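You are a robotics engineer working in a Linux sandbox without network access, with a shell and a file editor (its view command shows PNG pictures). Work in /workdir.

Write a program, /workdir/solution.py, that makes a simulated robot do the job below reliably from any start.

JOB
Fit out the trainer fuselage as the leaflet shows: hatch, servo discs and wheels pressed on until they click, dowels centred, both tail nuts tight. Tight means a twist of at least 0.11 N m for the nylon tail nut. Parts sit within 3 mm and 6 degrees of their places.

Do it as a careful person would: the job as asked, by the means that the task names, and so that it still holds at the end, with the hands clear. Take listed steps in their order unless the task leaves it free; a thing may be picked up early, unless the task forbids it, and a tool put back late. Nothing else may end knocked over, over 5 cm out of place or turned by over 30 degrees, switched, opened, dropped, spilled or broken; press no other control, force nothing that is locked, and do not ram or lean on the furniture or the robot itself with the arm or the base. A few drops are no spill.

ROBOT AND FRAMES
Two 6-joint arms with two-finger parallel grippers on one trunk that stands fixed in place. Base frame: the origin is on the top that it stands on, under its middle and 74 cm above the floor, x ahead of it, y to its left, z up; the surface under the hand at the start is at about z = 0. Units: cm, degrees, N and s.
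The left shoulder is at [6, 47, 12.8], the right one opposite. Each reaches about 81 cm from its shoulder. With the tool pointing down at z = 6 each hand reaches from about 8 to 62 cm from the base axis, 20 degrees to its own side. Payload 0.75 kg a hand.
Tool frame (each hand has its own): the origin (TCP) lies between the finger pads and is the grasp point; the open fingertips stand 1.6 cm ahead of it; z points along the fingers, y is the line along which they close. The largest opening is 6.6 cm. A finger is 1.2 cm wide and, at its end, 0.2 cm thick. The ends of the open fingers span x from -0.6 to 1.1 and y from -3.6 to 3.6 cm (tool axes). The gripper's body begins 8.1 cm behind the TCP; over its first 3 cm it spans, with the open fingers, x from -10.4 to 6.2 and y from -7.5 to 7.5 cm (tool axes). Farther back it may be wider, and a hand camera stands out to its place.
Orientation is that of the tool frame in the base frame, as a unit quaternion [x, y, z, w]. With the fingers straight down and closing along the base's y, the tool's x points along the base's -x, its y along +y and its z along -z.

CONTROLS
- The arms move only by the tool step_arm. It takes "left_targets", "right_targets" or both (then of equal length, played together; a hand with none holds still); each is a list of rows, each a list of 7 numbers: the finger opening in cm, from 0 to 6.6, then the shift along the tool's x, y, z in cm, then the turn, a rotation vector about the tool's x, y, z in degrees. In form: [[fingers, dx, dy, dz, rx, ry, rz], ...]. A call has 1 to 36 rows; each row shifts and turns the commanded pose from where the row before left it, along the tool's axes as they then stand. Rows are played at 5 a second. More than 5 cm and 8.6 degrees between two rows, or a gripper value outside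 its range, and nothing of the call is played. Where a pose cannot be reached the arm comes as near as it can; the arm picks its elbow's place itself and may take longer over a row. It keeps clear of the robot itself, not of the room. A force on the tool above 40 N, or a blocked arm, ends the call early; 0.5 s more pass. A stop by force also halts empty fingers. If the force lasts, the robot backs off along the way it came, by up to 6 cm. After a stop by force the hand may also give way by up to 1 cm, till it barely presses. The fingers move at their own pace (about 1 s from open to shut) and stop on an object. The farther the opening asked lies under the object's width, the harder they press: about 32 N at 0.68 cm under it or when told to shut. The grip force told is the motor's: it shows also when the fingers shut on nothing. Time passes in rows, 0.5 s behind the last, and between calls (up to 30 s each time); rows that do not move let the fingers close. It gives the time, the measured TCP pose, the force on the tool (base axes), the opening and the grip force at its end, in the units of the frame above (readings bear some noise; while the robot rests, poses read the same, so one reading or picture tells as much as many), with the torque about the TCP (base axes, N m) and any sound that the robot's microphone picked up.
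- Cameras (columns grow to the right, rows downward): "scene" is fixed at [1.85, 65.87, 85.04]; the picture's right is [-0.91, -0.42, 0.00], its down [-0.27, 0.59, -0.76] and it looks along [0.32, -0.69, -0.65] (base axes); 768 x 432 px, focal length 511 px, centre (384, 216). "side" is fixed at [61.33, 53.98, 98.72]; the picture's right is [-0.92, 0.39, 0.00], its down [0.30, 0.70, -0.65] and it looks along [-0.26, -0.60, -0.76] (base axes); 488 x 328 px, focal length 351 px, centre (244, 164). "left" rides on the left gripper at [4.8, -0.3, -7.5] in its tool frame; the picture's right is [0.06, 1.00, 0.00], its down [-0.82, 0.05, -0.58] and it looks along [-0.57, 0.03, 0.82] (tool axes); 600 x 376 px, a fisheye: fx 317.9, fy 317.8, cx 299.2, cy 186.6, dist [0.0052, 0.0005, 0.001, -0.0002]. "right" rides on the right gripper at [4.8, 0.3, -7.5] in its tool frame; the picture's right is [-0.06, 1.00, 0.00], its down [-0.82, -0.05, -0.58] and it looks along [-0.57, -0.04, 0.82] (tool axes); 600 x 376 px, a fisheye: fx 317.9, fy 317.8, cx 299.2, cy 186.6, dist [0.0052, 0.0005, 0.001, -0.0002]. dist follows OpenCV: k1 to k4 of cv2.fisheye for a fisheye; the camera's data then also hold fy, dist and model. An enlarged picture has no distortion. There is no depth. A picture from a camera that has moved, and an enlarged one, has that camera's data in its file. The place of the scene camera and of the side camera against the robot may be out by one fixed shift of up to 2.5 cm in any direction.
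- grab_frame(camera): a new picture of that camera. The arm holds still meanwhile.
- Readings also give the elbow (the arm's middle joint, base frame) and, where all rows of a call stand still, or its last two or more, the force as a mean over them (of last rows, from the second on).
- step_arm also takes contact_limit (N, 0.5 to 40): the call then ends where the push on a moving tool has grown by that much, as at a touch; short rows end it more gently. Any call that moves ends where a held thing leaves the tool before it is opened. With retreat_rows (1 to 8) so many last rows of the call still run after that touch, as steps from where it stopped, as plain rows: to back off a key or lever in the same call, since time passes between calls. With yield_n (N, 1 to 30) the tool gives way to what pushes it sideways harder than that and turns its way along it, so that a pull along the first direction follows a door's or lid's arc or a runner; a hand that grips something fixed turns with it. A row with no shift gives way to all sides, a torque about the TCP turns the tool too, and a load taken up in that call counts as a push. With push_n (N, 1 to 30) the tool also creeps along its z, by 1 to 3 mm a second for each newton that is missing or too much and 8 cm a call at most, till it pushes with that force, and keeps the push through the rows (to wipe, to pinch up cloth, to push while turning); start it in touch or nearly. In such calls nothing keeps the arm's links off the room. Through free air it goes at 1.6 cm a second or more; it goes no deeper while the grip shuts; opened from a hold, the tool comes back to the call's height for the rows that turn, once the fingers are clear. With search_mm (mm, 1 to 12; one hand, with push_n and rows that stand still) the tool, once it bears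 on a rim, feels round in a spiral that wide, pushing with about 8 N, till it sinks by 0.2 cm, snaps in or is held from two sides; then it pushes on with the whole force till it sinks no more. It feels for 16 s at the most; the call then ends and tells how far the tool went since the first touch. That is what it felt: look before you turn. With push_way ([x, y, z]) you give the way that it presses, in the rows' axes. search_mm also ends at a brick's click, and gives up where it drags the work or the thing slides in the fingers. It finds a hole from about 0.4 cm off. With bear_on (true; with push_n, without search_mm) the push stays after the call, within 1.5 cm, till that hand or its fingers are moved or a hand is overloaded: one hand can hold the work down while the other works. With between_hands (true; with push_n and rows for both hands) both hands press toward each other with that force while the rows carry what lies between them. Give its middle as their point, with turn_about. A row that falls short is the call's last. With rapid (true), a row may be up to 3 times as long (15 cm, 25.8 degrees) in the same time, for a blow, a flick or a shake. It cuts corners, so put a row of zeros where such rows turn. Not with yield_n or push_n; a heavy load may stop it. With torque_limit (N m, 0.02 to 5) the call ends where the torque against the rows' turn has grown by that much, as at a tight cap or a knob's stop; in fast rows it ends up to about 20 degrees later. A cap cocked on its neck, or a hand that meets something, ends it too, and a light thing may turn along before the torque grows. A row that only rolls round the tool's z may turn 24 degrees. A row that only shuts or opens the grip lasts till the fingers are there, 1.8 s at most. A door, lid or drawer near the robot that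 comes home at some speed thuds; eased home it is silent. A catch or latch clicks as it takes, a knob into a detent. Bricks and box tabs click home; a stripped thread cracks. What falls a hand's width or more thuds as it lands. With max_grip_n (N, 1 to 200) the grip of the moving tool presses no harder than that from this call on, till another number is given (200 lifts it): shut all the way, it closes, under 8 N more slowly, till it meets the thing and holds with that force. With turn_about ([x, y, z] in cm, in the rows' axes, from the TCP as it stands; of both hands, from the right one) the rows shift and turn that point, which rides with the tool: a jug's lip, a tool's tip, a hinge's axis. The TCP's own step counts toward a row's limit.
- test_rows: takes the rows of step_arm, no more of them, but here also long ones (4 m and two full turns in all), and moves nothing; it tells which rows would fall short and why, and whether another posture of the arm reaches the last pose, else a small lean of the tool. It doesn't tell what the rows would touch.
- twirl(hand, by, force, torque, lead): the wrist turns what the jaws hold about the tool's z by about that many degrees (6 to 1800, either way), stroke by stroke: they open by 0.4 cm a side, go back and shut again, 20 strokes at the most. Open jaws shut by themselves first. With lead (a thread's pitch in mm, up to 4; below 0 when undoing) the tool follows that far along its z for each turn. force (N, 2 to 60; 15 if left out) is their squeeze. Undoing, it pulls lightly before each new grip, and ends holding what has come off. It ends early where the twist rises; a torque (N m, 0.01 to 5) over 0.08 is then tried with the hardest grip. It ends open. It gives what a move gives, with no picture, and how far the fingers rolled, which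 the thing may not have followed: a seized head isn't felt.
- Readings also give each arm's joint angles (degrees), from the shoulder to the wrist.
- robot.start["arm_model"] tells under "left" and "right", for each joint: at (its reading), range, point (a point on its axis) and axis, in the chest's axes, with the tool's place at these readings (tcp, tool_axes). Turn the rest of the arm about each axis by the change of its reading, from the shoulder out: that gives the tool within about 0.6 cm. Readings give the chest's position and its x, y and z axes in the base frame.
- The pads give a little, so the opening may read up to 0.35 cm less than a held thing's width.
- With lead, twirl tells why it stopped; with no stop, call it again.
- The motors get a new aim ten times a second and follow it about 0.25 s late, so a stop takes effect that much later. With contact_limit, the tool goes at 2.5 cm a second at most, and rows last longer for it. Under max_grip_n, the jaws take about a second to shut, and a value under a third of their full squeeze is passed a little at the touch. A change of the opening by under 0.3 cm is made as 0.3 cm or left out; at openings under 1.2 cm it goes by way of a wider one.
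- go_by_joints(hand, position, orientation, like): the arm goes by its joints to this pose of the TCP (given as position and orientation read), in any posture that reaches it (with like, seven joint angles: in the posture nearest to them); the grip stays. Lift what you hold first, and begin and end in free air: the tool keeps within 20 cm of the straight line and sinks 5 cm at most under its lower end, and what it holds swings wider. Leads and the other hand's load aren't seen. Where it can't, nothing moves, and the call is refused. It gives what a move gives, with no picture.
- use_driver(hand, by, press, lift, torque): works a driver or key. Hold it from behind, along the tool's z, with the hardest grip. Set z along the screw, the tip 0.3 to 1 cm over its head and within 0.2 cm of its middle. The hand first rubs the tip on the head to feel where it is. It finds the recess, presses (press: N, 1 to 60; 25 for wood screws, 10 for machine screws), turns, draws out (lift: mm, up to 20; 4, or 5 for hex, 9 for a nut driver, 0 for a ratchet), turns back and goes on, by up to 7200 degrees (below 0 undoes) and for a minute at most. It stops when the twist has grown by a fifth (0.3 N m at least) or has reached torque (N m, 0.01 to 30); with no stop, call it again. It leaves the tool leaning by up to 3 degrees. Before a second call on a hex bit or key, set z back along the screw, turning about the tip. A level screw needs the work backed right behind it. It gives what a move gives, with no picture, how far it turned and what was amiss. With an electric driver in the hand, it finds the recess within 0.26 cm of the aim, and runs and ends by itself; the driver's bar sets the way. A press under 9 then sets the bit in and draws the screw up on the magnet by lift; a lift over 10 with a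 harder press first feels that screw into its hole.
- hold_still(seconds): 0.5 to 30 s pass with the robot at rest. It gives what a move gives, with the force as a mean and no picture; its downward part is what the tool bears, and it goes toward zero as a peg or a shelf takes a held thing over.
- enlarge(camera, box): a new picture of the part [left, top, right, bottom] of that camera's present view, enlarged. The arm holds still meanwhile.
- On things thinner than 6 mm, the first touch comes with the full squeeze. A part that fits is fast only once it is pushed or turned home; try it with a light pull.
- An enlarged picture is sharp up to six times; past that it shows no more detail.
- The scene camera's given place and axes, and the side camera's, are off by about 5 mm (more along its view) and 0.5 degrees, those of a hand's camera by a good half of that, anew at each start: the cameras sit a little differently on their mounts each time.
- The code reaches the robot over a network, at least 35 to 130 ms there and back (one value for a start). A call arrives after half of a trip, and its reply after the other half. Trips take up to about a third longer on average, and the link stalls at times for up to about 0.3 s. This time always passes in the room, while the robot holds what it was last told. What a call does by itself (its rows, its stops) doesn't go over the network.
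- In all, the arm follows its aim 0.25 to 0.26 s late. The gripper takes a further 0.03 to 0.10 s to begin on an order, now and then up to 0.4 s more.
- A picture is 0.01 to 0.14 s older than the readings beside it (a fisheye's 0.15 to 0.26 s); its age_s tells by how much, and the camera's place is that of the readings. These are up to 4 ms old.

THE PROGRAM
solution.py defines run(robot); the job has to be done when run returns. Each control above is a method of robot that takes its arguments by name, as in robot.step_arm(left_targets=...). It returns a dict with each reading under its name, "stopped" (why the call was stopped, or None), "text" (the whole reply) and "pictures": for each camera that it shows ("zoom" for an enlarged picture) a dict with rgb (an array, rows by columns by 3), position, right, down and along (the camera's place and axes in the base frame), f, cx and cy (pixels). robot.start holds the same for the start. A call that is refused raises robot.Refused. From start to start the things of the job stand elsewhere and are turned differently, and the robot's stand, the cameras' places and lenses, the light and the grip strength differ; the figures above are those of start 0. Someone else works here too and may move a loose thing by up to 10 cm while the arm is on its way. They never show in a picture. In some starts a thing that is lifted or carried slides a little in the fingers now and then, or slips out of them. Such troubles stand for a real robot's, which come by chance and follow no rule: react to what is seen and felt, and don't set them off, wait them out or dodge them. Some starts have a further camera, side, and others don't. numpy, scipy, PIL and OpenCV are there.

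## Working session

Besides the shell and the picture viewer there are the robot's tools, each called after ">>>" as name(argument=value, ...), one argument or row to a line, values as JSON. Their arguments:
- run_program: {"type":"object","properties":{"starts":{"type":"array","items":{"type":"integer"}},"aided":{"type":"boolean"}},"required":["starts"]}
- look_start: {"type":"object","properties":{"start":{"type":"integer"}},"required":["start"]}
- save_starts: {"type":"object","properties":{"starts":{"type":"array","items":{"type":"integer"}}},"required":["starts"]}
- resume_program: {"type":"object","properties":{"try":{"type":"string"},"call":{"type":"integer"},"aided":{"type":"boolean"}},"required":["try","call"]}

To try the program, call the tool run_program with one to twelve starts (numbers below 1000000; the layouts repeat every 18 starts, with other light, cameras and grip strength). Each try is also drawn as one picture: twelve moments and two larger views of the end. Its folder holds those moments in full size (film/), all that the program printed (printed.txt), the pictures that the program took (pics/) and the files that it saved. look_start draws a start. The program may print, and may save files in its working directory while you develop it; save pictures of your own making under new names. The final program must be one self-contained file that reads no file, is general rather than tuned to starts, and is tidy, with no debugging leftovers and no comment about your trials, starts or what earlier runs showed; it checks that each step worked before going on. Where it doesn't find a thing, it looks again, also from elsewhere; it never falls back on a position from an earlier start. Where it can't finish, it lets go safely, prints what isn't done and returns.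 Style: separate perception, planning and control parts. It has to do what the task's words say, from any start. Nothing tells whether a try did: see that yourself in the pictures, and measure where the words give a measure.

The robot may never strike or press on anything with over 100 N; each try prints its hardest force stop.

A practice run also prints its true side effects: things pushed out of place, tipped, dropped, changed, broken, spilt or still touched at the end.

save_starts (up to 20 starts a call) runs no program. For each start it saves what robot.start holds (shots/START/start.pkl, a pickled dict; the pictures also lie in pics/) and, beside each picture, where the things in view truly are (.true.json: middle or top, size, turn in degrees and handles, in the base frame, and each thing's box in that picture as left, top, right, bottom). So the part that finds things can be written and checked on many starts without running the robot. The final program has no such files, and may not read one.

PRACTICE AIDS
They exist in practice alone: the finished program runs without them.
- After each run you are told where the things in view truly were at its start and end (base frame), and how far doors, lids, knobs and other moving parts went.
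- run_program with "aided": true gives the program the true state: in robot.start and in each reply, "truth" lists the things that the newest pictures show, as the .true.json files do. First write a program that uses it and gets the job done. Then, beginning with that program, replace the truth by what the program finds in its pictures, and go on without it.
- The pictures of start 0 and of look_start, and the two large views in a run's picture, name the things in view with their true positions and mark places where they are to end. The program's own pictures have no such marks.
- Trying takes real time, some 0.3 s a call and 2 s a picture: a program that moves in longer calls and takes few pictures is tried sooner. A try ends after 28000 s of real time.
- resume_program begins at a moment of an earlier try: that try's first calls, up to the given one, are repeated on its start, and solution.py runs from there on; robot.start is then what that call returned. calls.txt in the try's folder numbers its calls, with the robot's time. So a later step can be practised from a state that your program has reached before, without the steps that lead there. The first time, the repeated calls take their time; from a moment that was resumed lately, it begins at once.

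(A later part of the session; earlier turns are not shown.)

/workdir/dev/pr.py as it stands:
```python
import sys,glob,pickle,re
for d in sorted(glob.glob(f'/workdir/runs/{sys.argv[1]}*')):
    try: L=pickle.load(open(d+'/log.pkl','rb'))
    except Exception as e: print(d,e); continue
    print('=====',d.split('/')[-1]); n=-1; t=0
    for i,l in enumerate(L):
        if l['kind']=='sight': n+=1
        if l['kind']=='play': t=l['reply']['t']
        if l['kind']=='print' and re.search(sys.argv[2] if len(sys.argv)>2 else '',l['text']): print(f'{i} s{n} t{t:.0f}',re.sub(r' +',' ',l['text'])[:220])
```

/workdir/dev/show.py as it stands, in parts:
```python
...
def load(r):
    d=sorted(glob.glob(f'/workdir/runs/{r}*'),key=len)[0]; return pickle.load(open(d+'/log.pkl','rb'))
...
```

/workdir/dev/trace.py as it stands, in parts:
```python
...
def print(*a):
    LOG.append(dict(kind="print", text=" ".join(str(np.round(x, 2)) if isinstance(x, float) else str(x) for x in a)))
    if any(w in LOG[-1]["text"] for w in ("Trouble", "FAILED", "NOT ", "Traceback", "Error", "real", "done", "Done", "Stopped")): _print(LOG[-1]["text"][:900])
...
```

>>> run_program(
  starts=[72,76,54,58,36,40,18,22],
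)

```text
start 72: the program ran to its end; ended at 261 s after 174 calls; force stops 0; side effects: none; picture: runs/045_start72/film.png
truly, at the start (base frame, cm): fuel tank middle [38.7, 19.0, 1.9], turned -83.0 degrees; receiver pack middle [27.3, -24.6, 1.4], turned -107.0 degrees; radio receiver middle [31.6, -19.0, 0.9], turned -101.0 degrees; tray servo middle [21.3, -30.7, 2.1], turned -113.0 degrees; tray servo middle [24.6, -38.7, 2.1], turned -91.0 degrees; tray servo middle [32.5, -47.5, 2.1], turned -87.0 degrees; wing dowel middle [29.9, -6.2, 1.9], turned -95.0 degrees; wing dowel middle [29.6, -9.4, 1.9], turned -95.0 degrees; tailplane middle [25.3, -65.3, 2.1], turned -100.0 degrees; tail fin middle [61.1, 17.4, 5.6], turned -122.0 degrees; tank hatch middle [30.8, 5.4, 1.1], turned -84.0 degrees; servo disc middle [29.3, -33.5, 0.5], turned -83.0 degrees; servo disc middle [34.6, -33.6, 0.5], turned -89.0 degrees; servo disc middle [30.9, -39.3, 0.5], turned -101.0 degrees; nylon tail nut middle [33.5, -54.9, 0.6], turned -64.0 degrees; nylon tail nut middle [19.2, -47.1, 0.6], turned -58.0 degrees
truly, at the end (base frame, cm): fuel tank middle [38.7, 19.0, 1.9], turned -83.0 degrees; receiver pack middle [27.3, -24.6, 1.4], turned -107.0 degrees; radio receiver middle [31.6, -19.0, 0.9], turned -101.0 degrees; tray servo middle [21.3, -30.7, 2.1], turned -113.0 degrees; tray servo middle [24.6, -38.7, 2.1], turned -91.0 degrees; tray servo middle [32.5, -47.5, 2.1], turned -87.0 degrees; wing dowel middle [29.9, -6.2, 1.9], turned -95.0 degrees; wing dowel middle [29.6, -9.4, 1.9], turned -95.0 degrees; tailplane middle [25.3, -65.3, 2.1], turned -100.0 degrees; tail fin middle [61.1, 17.4, 5.6], turned -122.0 degrees; tank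 hatch middle [30.8, 5.4, 1.1], turned -84.0 degrees; servo disc middle [29.3, -33.5, 0.5], turned -83.0 degrees; servo disc middle [34.6, -33.6, 0.5], turned -89.0 degrees; servo disc middle [30.9, -39.3, 0.5], turned -101.0 degrees; nylon tail nut middle [33.5, -54.9, 0.6], turned -64.0 degrees; nylon tail nut middle [19.2, -47.1, 0.6], turned -58.0 degrees
done right wheel
real 707 cpu 126

start 76: the program ran to its end; ended at 258 s after 165 calls; force stops 0; side effects: none; picture: runs/045_start76/film.png
truly, at the start (base frame, cm): fuel tank middle [36.5, 19.7, 1.9], turned -116.0 degrees; receiver pack middle [26.5, -25.9, 1.4], turned -78.0 degrees; radio receiver middle [33.8, -26.2, 0.9], turned -117.0 degrees; tray servo middle [20.4, -30.7, 2.1], turned -92.0 degrees; tray servo middle [24.5, -38.1, 2.1], turned -82.0 degrees; tray servo middle [25.4, -44.4, 2.1], turned -77.0 degrees; wing dowel middle [32.8, -11.0, 1.9], turned -94.0 degrees; wing dowel middle [32.5, -14.2, 1.9], turned -94.0 degrees; tailplane middle [26.7, -62.8, 2.1], turned -97.0 degrees; tail fin middle [61.1, 8.6, 5.6], turned -111.0 degrees; tank hatch middle [19.9, -6.6, 1.1], turned -95.0 degrees; servo disc middle [34.3, -32.0, 0.5], turned -74.0 degrees; servo disc middle [28.3, -30.8, 0.5], turned -93.0 degrees; servo disc middle [34.3, -42.5, 0.5], turned -113.0 degrees; nylon tail nut middle [33.9, -51.9, 0.6], turned -122.0 degrees; nylon tail nut middle [25.7, -54.9, 0.6], turned -96.0 degrees
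truly, at the end (base frame, cm): fuel tank middle [36.5, 19.7, 1.9], turned -116.0 degrees; receiver pack middle [26.5, -25.9, 1.4], turned -78.0 degrees; radio receiver middle [33.8, -26.2, 0.9], turned -117.0 degrees; tray servo middle [20.4, -30.7, 2.1], turned -92.0 degrees; tray servo middle [24.5, -38.1, 2.1], turned -82.0 degrees; tray servo middle [25.4, -44.4, 2.1], turned -77.0 degrees; wing dowel middle [32.8, -11.0, 1.9], turned -94.0 degrees; wing dowel middle [32.5, -14.2, 1.9], turned -94.0 degrees; tailplane middle [26.7, -62.8, 2.1], turned -97.0 degrees; tail fin middle [61.1, 8.6, 5.6], turned -111.0 degrees; tank hatch middle [19.9, -6.6, 1.1], turned -95.0 degrees; servo disc middle [34.3, -32.0, 0.5], turned -74.0 degrees; servo disc middle [28.3, -30.8, 0.5], turned -93.0 degrees; servo disc middle [34.3, -42.5, 0.5], turned -113.0 degrees; nylon tail nut middle [33.9, -51.9, 0.6], turned -122.0 degrees; nylon tail nut middle [25.7, -54.9, 0.6], turned -96.0 degrees
done right wheel
real 711 cpu 124

start 54: the program ran to its end; ended at 275 s after 174 calls; force stops 0; side effects: none; picture: runs/045_start54/film.png
truly, at the start (base frame, cm): fuel tank middle [38.7, 19.0, 1.9], turned -83.0 degrees; receiver pack middle [27.3, -24.6, 1.4], turned -107.0 degrees; radio receiver middle [31.6, -19.0, 0.9], turned -101.0 degrees; tray servo middle [21.3, -30.7, 2.1], turned -113.0 degrees; tray servo middle [24.6, -38.7, 2.1], turned -91.0 degrees; tray servo middle [32.5, -47.5, 2.1], turned -87.0 degrees; wing dowel middle [29.9, -6.2, 1.9], turned -95.0 degrees; wing dowel middle [29.7, -9.4, 1.9], turned -95.0 degrees; tailplane middle [25.3, -65.3, 2.1], turned -100.0 degrees; tail fin middle [61.1, 17.4, 5.6],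 turned -122.0 degrees; tank hatch middle [30.8, 5.5, 1.1], turned -84.0 degrees; servo disc middle [29.3, -33.5, 0.5], turned -83.0 degrees; servo disc middle [34.6, -33.6, 0.5], turned -89.0 degrees; servo disc middle [30.9, -39.3, 0.5], turned -101.0 degrees; nylon tail nut middle [33.6, -54.9, 0.6], turned -63.0 degrees; nylon tail nut middle [19.2, -47.1, 0.6], turned -58.0 degrees
truly, at the end (base frame, cm): fuel tank middle [38.7, 19.0, 1.9], turned -83.0 degrees; receiver pack middle [27.3, -24.6, 1.4], turned -107.0 degrees; radio receiver middle [31.6, -19.0, 0.9], turned -101.0 degrees; tray servo middle [21.3, -30.7, 2.1], turned -113.0 degrees; tray servo middle [24.6, -38.7, 2.1], turned -91.0 degrees; tray servo middle [32.5, -47.5, 2.1], turned -87.0 degrees; wing dowel middle [29.9, -6.2, 1.9], turned -95.0 degrees; wing dowel middle [29.7, -9.4, 1.9], turned -95.0 degrees; tailplane middle [25.3, -65.3, 2.1], turned -100.0 degrees; tail fin middle [61.1, 17.4, 5.6], turned -122.0 degrees; tank hatch middle [30.8, 5.5, 1.1], turned -84.0 degrees; nylon tail nut middle [33.6, -54.9, 0.6], turned -63.0 degrees; nylon tail nut middle [19.2, -47.1, 0.6], turned -58.0 degrees; main wheel middle [15.2, 22.7, 3.1], turned -68.0 degrees; main wheel middle [53.7, -7.0, 4.0], turned -90.0 degrees; dowel rest middle [29.8, -7.9, 0.9], turned -5.0 degrees
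done right wheel
real 739 cpu 128

start 58: the program ran to its end; ended at 296 s after 113 calls; force stops 2, the hardest at 40 N; side effects: none; picture: runs/045_start58/film.png
truly, at the start (base frame, cm): fuel tank middle [36.5, 19.7, 1.9], turned -116.0 degrees; receiver pack middle [26.5, -25.9, 1.4], turned -78.0 degrees; radio receiver middle [33.8, -26.2, 0.9], turned -117.0 degrees; tray servo middle [20.4, -30.7, 2.1], turned -92.0 degrees; tray servo middle [24.5, -38.1, 2.1], turned -82.0 degrees; tray servo middle [25.4, -44.4, 2.1], turned -77.0 degrees; wing dowel middle [32.8, -11.0, 1.9], turned -94.0 degrees; wing dowel middle [32.5, -14.2, 1.9], turned -94.0 degrees; tailplane middle [26.7, -62.8, 2.1], turned -97.0 degrees; tail fin middle [61.1, 8.6, 5.6], turned -111.0 degrees; tank hatch middle [19.9, -6.6, 1.1], turned -95.0 degrees; servo disc middle [34.3, -32.0, 0.5], turned -74.0 degrees; servo disc middle [28.3, -30.8, 0.5], turned -93.0 degrees; servo disc middle [34.3, -42.5, 0.5], turned -113.0 degrees; nylon tail nut middle [33.9, -51.9, 0.6], turned -122.0 degrees; nylon tail nut middle [25.7, -54.9, 0.6], turned -96.0 degrees
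truly, at the end (base frame, cm): fuel tank middle [36.5, 19.7, 1.9], turned -116.0 degrees; receiver pack middle [26.5, -25.9, 1.4], turned -78.0 degrees; radio receiver middle [33.8, -26.2, 0.9], turned -117.0 degrees; tray servo middle [20.4, -30.7, 2.1], turned -92.0 degrees; tray servo middle [24.5, -38.1, 2.1], turned -82.0 degrees; tray servo middle [25.4, -44.4, 2.1], turned -77.0 degrees; wing dowel middle [32.8, -11.0, 1.9], turned -94.0 degrees; wing dowel middle [32.5, -14.2, 1.9], turned -94.0 degrees; tailplane middle [26.7, -62.8, 2.1], turned -97.0 degrees; tail fin middle [61.1, 8.6, 5.6], turned -111.0 degrees; tank hatch middle [19.9, -6.6, 1.1], turned -95.0 degrees; servo disc middle [34.3, -32.0, 0.5], turned -74.0 degrees; servo disc middle [28.3, -30.8, 0.5], turned -93.0 degrees; servo disc middle [34.3, -42.5, 0.5], turned -113.0 degrees; nylon tail nut middle [33.9, -51.9, 0.6], turned -122.0 degrees; nylon tail nut middle [25.7, -54.9, 0.6], turned -96.0 degrees
Trouble with the right wheel: stopped (right hand): the force on the tool passed its limit at 40 N (the readings are from after the stop); the commanded pose is now the measured one.
right wheel NOT SEATED
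done right wheel
real 778 cpu 164

start 36: the program ran to its end; ended at 269 s after 175 calls; force stops 0; side effects: none; picture: runs/045_start36/film.png
truly, at the start (base frame, cm): fuel tank middle [38.7, 19.0, 1.9], turned -83.0 degrees; receiver pack middle [27.3, -24.6, 1.4], turned -107.0 degrees; radio receiver middle [31.6, -19.0, 0.9], turned -101.0 degrees; tray servo middle [21.3, -30.7, 2.1], turned -113.0 degrees; tray servo middle [24.6, -38.7, 2.1], turned -91.0 degrees; tray servo middle [32.5, -47.5, 2.1], turned -87.0 degrees; wing dowel middle [29.9, -6.2, 1.9], turned -95.0 degrees; wing dowel middle [29.6, -9.4, 1.9], turned -95.0 degrees; tailplane middle [25.3, -65.3, 2.1], turned -100.0 degrees; tail fin middle [61.1, 17.4, 5.6], turned -122.0 degrees; tank hatch middle [30.8, 5.4, 1.1], turned -84.0 degrees; servo disc middle [29.3, -33.5, 0.5], turned -83.0 degrees; servo disc middle [34.6, -33.6, 0.5], turned -89.0 degrees; servo disc middle [30.9, -39.3, 0.5], turned -101.0 degrees; nylon tail nut middle [33.5, -54.9, 0.6], turned -64.0 degrees; nylon tail nut middle [19.2, -47.1, 0.6], turned -58.0 degrees
truly, at the end (base frame, cm): fuel tank middle [38.7, 19.0, 1.9], turned -83.0 degrees; receiver pack middle [27.3, -24.6, 1.4], turned -107.0 degrees; radio receiver middle [31.6, -19.0, 0.9], turned -101.0 degrees; tray servo middle [21.3, -30.7, 2.1], turned -113.0 degrees; tray servo middle [24.6, -38.7, 2.1], turned -91.0 degrees; tray servo middle [32.5, -47.5, 2.1], turned -87.0 degrees; wing dowel middle [29.9, -6.2, 1.9], turned -95.0 degrees; wing dowel middle [29.6, -9.4, 1.9], turned -95.0 degrees; tailplane middle [25.3, -65.3, 2.1], turned -100.0 degrees; tail fin middle [61.1, 17.4, 5.6], turned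 -122.0 degrees; tank hatch middle [30.8, 5.4, 1.1], turned -84.0 degrees; servo disc middle [30.9, -39.3, 0.5], turned -101.0 degrees; nylon tail nut middle [33.5, -54.9, 0.6], turned -64.0 degrees; nylon tail nut middle [19.2, -47.1, 0.6], turned -58.0 degrees; main wheel middle [15.2, 22.7, 3.1], turned -68.0 degrees; main wheel middle [53.7, -7.0, 4.0], turned -90.0 degrees
done right wheel
real 711 cpu 123

start 40: the program ran to its end; ended at 263 s after 167 calls; force stops 0; side effects: none; picture: runs/045_start40/film.png
truly, at the start (base frame, cm): fuel tank middle [36.5, 19.7, 1.9], turned -116.0 degrees; receiver pack middle [26.5, -25.9, 1.4], turned -78.0 degrees; radio receiver middle [33.8, -26.2, 0.9], turned -117.0 degrees; tray servo middle [20.4, -30.7, 2.1], turned -92.0 degrees; tray servo middle [24.5, -38.1, 2.1], turned -82.0 degrees; tray servo middle [25.4, -44.4, 2.1], turned -77.0 degrees; wing dowel middle [32.8, -11.0, 1.9], turned -94.0 degrees; wing dowel middle [32.5, -14.2, 1.9], turned -94.0 degrees; tailplane middle [26.7, -62.8, 2.1], turned -97.0 degrees; tail fin middle [61.1, 8.6, 5.6], turned -111.0 degrees; tank hatch middle [19.9, -6.6, 1.1], turned -95.0 degrees; servo disc middle [34.3, -32.0, 0.5], turned -74.0 degrees; servo disc middle [28.3, -30.8, 0.5], turned -93.0 degrees; servo disc middle [34.3, -42.5, 0.5], turned -113.0 degrees; nylon tail nut middle [33.9, -51.9, 0.6], turned -122.0 degrees; nylon tail nut middle [25.7, -54.9, 0.6], turned -96.0 degrees
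truly, at the end (base frame, cm): fuel tank middle [36.5, 19.7, 1.9], turned -116.0 degrees; receiver pack middle [26.5, -25.9, 1.4], turned -78.0 degrees; radio receiver middle [33.8, -26.2, 0.9], turned -117.0 degrees; tray servo middle [20.4, -30.7, 2.1], turned -92.0 degrees; tray servo middle [24.5, -38.1, 2.1], turned -82.0 degrees; tray servo middle [25.4, -44.4, 2.1], turned -77.0 degrees; wing dowel middle [32.8, -11.0, 1.9], turned -94.0 degrees; wing dowel middle [32.5, -14.2, 1.9], turned -94.0 degrees; tailplane middle [26.7, -62.8, 2.1], turned -97.0 degrees; tail fin middle [61.1, 8.6, 5.6], turned -111.0 degrees; tank hatch middle [19.9, -6.6, 1.1], turned -95.0 degrees; servo disc middle [34.3, -32.0, 0.5], turned -74.0 degrees; servo disc middle [28.3, -30.8, 0.5], turned -93.0 degrees; servo disc middle [34.3, -42.5, 0.5], turned -113.0 degrees; nylon tail nut middle [33.9, -51.9, 0.6], turned -122.0 degrees; nylon tail nut middle [25.7, -54.9, 0.6], turned -96.0 degrees
done right wheel
real 708 cpu 124

start 18: the program ran to its end; ended at 268 s after 174 calls; force stops 0; side effects: none; picture: runs/045_start18/film.png
truly, at the start (base frame, cm): fuel tank middle [38.7, 19.0, 1.9], turned -83.0 degrees; receiver pack middle [27.3, -24.6, 1.4], turned -107.0 degrees; radio receiver middle [31.6, -19.0, 0.9], turned -101.0 degrees; tray servo middle [21.3, -30.7, 2.1], turned -113.0 degrees; tray servo middle [24.6, -38.7, 2.1], turned -91.0 degrees; tray servo middle [32.5, -47.5, 2.1], turned -87.0 degrees; wing dowel middle [29.9, -6.2, 1.9], turned -95.0 degrees; wing dowel middle [29.7, -9.4, 1.9], turned -95.0 degrees; tailplane middle [25.3, -65.3, 2.1], turned -100.0 degrees; tail fin middle [61.1, 17.4, 5.6],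 turned -122.0 degrees; tank hatch middle [30.8, 5.5, 1.1], turned -84.0 degrees; servo disc middle [29.3, -33.5, 0.5], turned -83.0 degrees; servo disc middle [34.6, -33.6, 0.5], turned -89.0 degrees; servo disc middle [30.9, -39.3, 0.5], turned -101.0 degrees; nylon tail nut middle [33.6, -54.9, 0.6], turned -63.0 degrees; nylon tail nut middle [19.2, -47.1, 0.6], turned -58.0 degrees
truly, at the end (base frame, cm): fuel tank middle [38.7, 19.0, 1.9], turned -83.0 degrees; receiver pack middle [27.3, -24.6, 1.4], turned -107.0 degrees; radio receiver middle [31.6, -19.0, 0.9], turned -101.0 degrees; tray servo middle [21.3, -30.7, 2.1], turned -113.0 degrees; tray servo middle [24.6, -38.7, 2.1], turned -91.0 degrees; tray servo middle [32.5, -47.5, 2.1], turned -87.0 degrees; wing dowel middle [29.9, -6.2, 1.9], turned -95.0 degrees; wing dowel middle [29.7, -9.4, 1.9], turned -95.0 degrees; tailplane middle [25.3, -65.3, 2.1], turned -100.0 degrees; tail fin middle [61.1, 17.4, 5.6], turned -122.0 degrees; tank hatch middle [30.8, 5.5, 1.1], turned -84.0 degrees; servo disc middle [29.3, -33.5, 0.5], turned -83.0 degrees; nylon tail nut middle [33.6, -54.9, 0.6], turned -63.0 degrees; main wheel middle [15.2, 22.8, 3.1], turned -68.0 degrees; main wheel middle [53.7, -7.0, 4.0], turned -90.0 degrees; dowel rest middle [29.8, -7.9, 0.9], turned -5.0 degrees
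done right wheel
real 704 cpu 123

start 22: the program ran to its end; ended at 252 s after 162 calls; force stops 0; side effects: none; picture: runs/045_start22/film.png
truly, at the start (base frame, cm): fuel tank middle [36.5, 19.7, 1.9], turned -116.0 degrees; receiver pack middle [26.5, -25.9, 1.4], turned -78.0 degrees; radio receiver middle [33.8, -26.2, 0.9], turned -117.0 degrees; tray servo middle [20.4, -30.7, 2.1], turned -92.0 degrees; tray servo middle [24.5, -38.1, 2.1], turned -82.0 degrees; tray servo middle [25.4, -44.4, 2.1], turned -77.0 degrees; wing dowel middle [32.8, -11.0, 1.9], turned -94.0 degrees; wing dowel middle [32.5, -14.2, 1.9], turned -94.0 degrees; tailplane middle [26.7, -62.8, 2.1], turned -97.0 degrees; tail fin middle [61.1, 8.6, 5.6], turned -111.0 degrees; tank hatch middle [19.9, -6.6, 1.1], turned -95.0 degrees; servo disc middle [34.3, -32.0, 0.5], turned -74.0 degrees; servo disc middle [28.3, -30.8, 0.5], turned -93.0 degrees; servo disc middle [34.3, -42.5, 0.5], turned -113.0 degrees; nylon tail nut middle [33.9, -51.9, 0.6], turned -122.0 degrees; nylon tail nut middle [25.7, -54.9, 0.6], turned -96.0 degrees
truly, at the end (base frame, cm): fuel tank middle [36.5, 19.7, 1.9], turned -116.0 degrees; receiver pack middle [26.5, -25.9, 1.4], turned -78.0 degrees; radio receiver middle [33.8, -26.2, 0.9], turned -117.0 degrees; tray servo middle [20.4, -30.7, 2.1], turned -92.0 degrees; tray servo middle [24.5, -38.1, 2.1], turned -82.0 degrees; tray servo middle [25.4, -44.4, 2.1], turned -77.0 degrees; wing dowel middle [32.8, -11.0, 1.9], turned -94.0 degrees; wing dowel middle [32.5, -14.2, 1.9], turned -94.0 degrees; tailplane middle [26.7, -62.8, 2.1], turned -97.0 degrees; tail fin middle [61.1, 8.6, 5.6], turned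 -111.0 degrees; tank hatch middle [19.9, -6.6, 1.1], turned -95.0 degrees; servo disc middle [34.3, -32.0, 0.5], turned -74.0 degrees; servo disc middle [28.3, -30.8, 0.5], turned -93.0 degrees; servo disc middle [34.3, -42.5, 0.5], turned -113.0 degrees; main wheel middle [21.9, 25.5, 3.1], turned -117.0 degrees; main wheel middle [53.7, -7.0, 4.0], turned 90.0 degrees
done right wheel
real 696 cpu 123
```

```bash
cd /workdir; cat > /tmp/t9.py <<'E'
import glob,pickle,re,numpy as np,collections
np.set_printoptions(precision=2,suppress=True)
D=collections.defaultdict(list)
for d in sorted(glob.glob('/workdir/runs/045*')):
    for l in pickle.load(open(d+'/log.pkl','rb')):
        if l['kind']=='print' and l['text'].startswith('AB'):
            v=[float(x) for x in re.findall(r'-?\d+\.?\d*',l['text'])]; D[(v[0],v[1])].append(v[2:])
for k,v in D.items():
    v=np.array(v); r=np.hypot(v[:,3],v[:,5]); print(k,len(v),'mean',v.mean(0),'sd',v.std(0),'r25',np.median(np.hypot(v[:,0],v[:,2])).round(2),'r',np.percentile(r,[25,50,75]),(r<.2).mean())
E
python /tmp/t9.py; python dev/pr.py 045 '' | grep -v " AB \| held \| real \|done" | cut -c1-150
```

```text
(0.0, 1.0) 30 mean [ 0.03 -0.2   0.14  0.04  0.08 -0.1 ] sd [0.17 0.1  0.38 0.12 0.07 0.18] r25 0.23 r [0.09 0.16 0.3 ] 0.5666666666666667
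(1.0, 1.0) 28 mean [ 0.05 -0.19  0.04  0.03  0.09 -0.06] sd [0.07 0.1  0.22 0.06 0.08 0.19] r25 0.17 r [0.09 0.14 0.29] 0.6785714285714286
(1.0, 0.35) 28 mean [ 0.02 -0.23  0.02  0.03  0.08 -0.08] sd [0.07 0.07 0.21 0.06 0.06 0.09] r25 0.13 r [0.07 0.11 0.15] 0.8571428571428571
(0.0, 0.35) 28 mean [ 0.02 -0.23  0.03  0.03  0.07 -0.1 ] sd [0.07 0.06 0.22 0.05 0.04 0.14] r25 0.17 r [0.06 0.11 0.19] 0.75
(1.0, 0.0) 28 mean [-0.02 -0.23 -0.02 -0.02  0.1  -0.15] sd [0.05 0.05 0.17 0.05 0.05 0.04] r25 0.15 r [0.13 0.15 0.19] 0.8571428571428571
===== 045_start18
57 s11 t108 wheel grip miss [0.16 0.04 0.11] width -0.06 tilt 25.63 right 33.4
62 s12 t109 course 2.5 [ 0.4 0.4 0.4 0.4 0.34 0.26 -0.15]
69 s13 t148 down [-0.08 0.01 -0.06] [-11.8, -7.8, -1.2]
222 s17 t148 approach 0 [ 0.09 0.08 -0.1 ]
223 s17 t148 right wheel try 0 miss [ 0.09 0.08 -0.1 ]
233 s18 t256 stuck 0.39 -0.05 0.23 [0.07 0. 0.14]
235 s18 t257 right wheel short 0.25 
237 s18 t260 press 0.45 [ 0.06 -0.17 0.14] [13.2, -0.9, -4.1] 
239 s18 t262 press 0.72 [ 0.05 -0.06 0.09] [13.8, -6.0, -4.7] snap
246 s19 t268 right wheel seen 0.8 short, aside 0.11 0.01 angle 7.03
===== 045_start22
57 s11 t102 wheel grip miss [-0.08 -0.03 -0.01] width -0.09 tilt 31.09 right 33.4
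63 s12 t104 course 2.5 [ 0.4 0.4 0.4 0.4 0.4 0.32 -0.1 ]
70 s13 t148 down [-0.19 -0.16 -0.02] [-7.9, -4.7, 0.1]
207 s15 t148 approach 0 [-0.06 0.13 0.06]
208 s15 t148 right wheel try 0 miss [-0.06 0.13 0.06]
216 s16 t241 right wheel short 0.18 
218 s16 t243 press 0.45 [-0.06 -0.07 0.14] [14.8, -0.1, -4.5] 
220 s16 t246 press 0.72 [-0.01 0.13 0.12] [27.6, 3.4, -0.9] snap
227 s17 t252 right wheel seen 0.81 short, aside 0.11 0.03 angle 5.09
===== 045_start36
57 s11 t109 wheel grip miss [ 0.09 -0.01 0.09] width -0.06 tilt 25.57 right 29.1
62 s12 t110 course 2.5 [ 0.4 0.4 0.4 0.4 0.39 0.25 -0.15]
69 s13 t149 down [-0.06 -0.02 -0.11] [-11.8, -7.5, -1.7]
222 s17 t149 approach 0 [ 0.03 0.09 -0.14]
223 s17 t149 right wheel try 0 miss [ 0.03 0.09 -0.14]
227 s17 t251 wiggled [0.22 0.76 0.01]
235 s18 t257 stuck 1.48 -0.02 0.21 [0.12 0. 0.16]
237 s18 t258 right wheel short 0.23 
239 s18 t260 press 0.45 [ 0.1 -0.15 0.17] [6.1, -5.9, -7.5] 
241 s18 t263 press 0.72 [ 0.1 -0.04 0.11] [11.8, -7.1, -5.4] snap
248 s19 t269 right wheel seen 0.78 short, aside 0.1 0.01 angle 6.35
===== 045_start40
57 s11 t101 wheel grip miss [ 0.16 -0.04 0.1 ] width -0.09 tilt 31.18 right 33.2
63 s12 t103 course 2.5 [ 0.4 0.4 0.4 0.4 0.4 0.32 -0.16]
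70 s13 t147 down [-0.11 -0.09 -0.12] [-12.2, -9.0, -0.8]
207 s15 t147 approach 0 [-0.09 0.1 -0.05]
208 s15 t147 right wheel try 0 miss [-0.09 0.1 -0.05]
217 s16 t242 wiggled [-0.02 0.76 -0.02]
225 s17 t248 stuck 1.44 -0.05 0.21 [0.02 0. 0.07]
228 s17 t251 stuck 0.21 -0.05 0.24 [-0.01 0. 0.1 ]
229 s17 t251 right wheel short 0.24 
231 s17 t254 press 0.45 [ 0.03 -0.18 0.05] [17.9, 1.6, -2.1] 
233 s17 t257 press 0.72 [ 0.03 -0.07 0.04] [24.0, 1.8, -0.3] snap
240 s18 t263 right wheel seen 0.77 short, aside 0.11 0.05 angle 5.62
===== 045_start54
57 s11 t111 wheel grip miss [ 0.08 -0.07 0.01] width -0.07 tilt 25.61 right 26.7
62 s12 t113 course 2.5 [ 0.4 0.4 0.4 0.4 0.37 0.11 -0.14]
69 s13 t152 down [ 0.01 0.07 -0.09] [-11.6, -7.1, -2.0]
222 s17 t152 approach 0 [ 0.03 -0.09 0.06]
223 s17 t152 right wheel try 0 miss [ 0.03 -0.09 0.06]
227 s17 t259 wiggled [ 0.14 0.6 -0.04]
235 s18 t263 right wheel short 0.23 
237 s18 t266 press 0.45 [ 0.06 -0.04 0.01] [8.1, -4.1, -4.6] 
239 s18 t269 press 0.72 [-0. 0.08 0.05] [15.0, -4.8, -2.1] snap
246 s19 t275 right wheel seen 0.79 short, aside 0.08 0.03 angle 4.21
===== 045_start58
57 s11 t103 wheel grip miss [ 0.03 0.13 -0.03] width -0.07 tilt 31.05 right 25.1
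62 s12 t105 course 3.8 [ 0.4 0.4 0.4 0.4 0.16 0.28 -0.14]
69 s13 t149 down [-0.11 0.05 -0.16] [-10.8, -8.1, -0.9]
93 s14 t149 Trouble with the right wheel: stopped (right hand): the force on the tool passed its limit at 40 N (the readings are from after the stop);
94 s14 t149 TROUBLE at [15.93 25.52 3.07] from [15.93 25.52 3.07]
112 s16 t180 spot try 0 miss [ 0.12 -0.04 0.11]
113 s16 t180 spot short 0.11 
130 s18 t202 right wheel NOT SEATED
147 s19 t225 wheel grip miss [0.05 0.04 0.08] width -0.09 tilt 33.94 right 24.7
152 s20 t226 course 2.5 [ 0.4 0.4 0.4 0.4 0.4 0.33 -0.09]
159 s21 t271 down [ 0.07 0.16 -0.02] [-11.7, -7.9, -1.7]
169 s22 t271 approach 0 [ 0.02 0.07 -0.13]
170 s22 t271 right wheel try 0 miss [ 0.02 0.07 -0.13]
179 s23 t283 stuck 0.52 -0.05 0.18 [-0.07 0. 0.12]
181 s23 t284 right wheel short 0.21 
183 s23 t287 press 0.45 [ 0. -0.18 0.07] [16.1, 0.5, -1.3] 
185 s23 t290 press 0.72 [-0.05 -0.05 0.08] [17.3, -4.6, -4.1] snap
192 s24 t296 right wheel seen 0.8 short, aside 0.12 0.03 angle 4.41
===== 045_start72
57 s11 t108 wheel grip miss [ 0.01 -0.04 -0.04] width -0.08 tilt 25.31 right 32.9
62 s12 t109 course 2.5 [ 0.4 0.4 0.4 0.4 0.39 0.15 -0.14]
69 s13 t148 down [-0.06 0.1 -0.12] [-12.1, -8.4, -0.7]
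222 s17 t148 approach 0 [-0.05 0.05 0. ]
223 s17 t148 right wheel try 0 miss [-0.05 0.05 0. ]
233 s18 t248 stuck 0.51 -0.05 0.21 [-0.1 0. 0.02]
235 s18 t249 right wheel short 0.2 
237 s18 t252 press 0.45 [-0.13 -0.15 0.05] [10.4, -2.6, -5.0] 
239 s18 t254 press 0.72 [-0.16 -0.03 -0.03] [24.5, 0.0, -2.7] snap
246 s19 t260 right wheel seen 0.78 short, aside 0.08 0.01 angle 6.3
===== 045_start76
57 s11 t101 wheel grip miss [ 0.16 -0.1 0.07] width -0.08 tilt 31.3 right 33.6
63 s12 t102 course 2.5 [ 0.4 0.4 0.4 0.4 0.4 0.32 -0.1 ]
70 s13 t146 down [-0.15 -0.13 -0.08] [-11.2, -7.8, -1.1]
207 s15 t146 approach 0 [-0. 0.04 0.07]
208 s15 t146 right wheel try 0 miss [-0. 0.04 0.07]
218 s16 t242 stuck 0.43 -0.05 0.27 [-0.08 0. 0.09]
221 s16 t246 stuck 0.27 -0.05 0.26 [-0.07 0. 0.11]
222 s16 t246 right wheel short 0.26 
224 s16 t249 press 0.45 [-0.05 -0.24 0.11] [9.5, -4.5, -7.3] 
226 s16 t252 press 0.72 [-0.02 -0.13 0.02] [15.7, -6.3, -7.7] snap
233 s17 t258 right wheel seen 0.78 short, aside 0.1 0.02 angle 4.34
```

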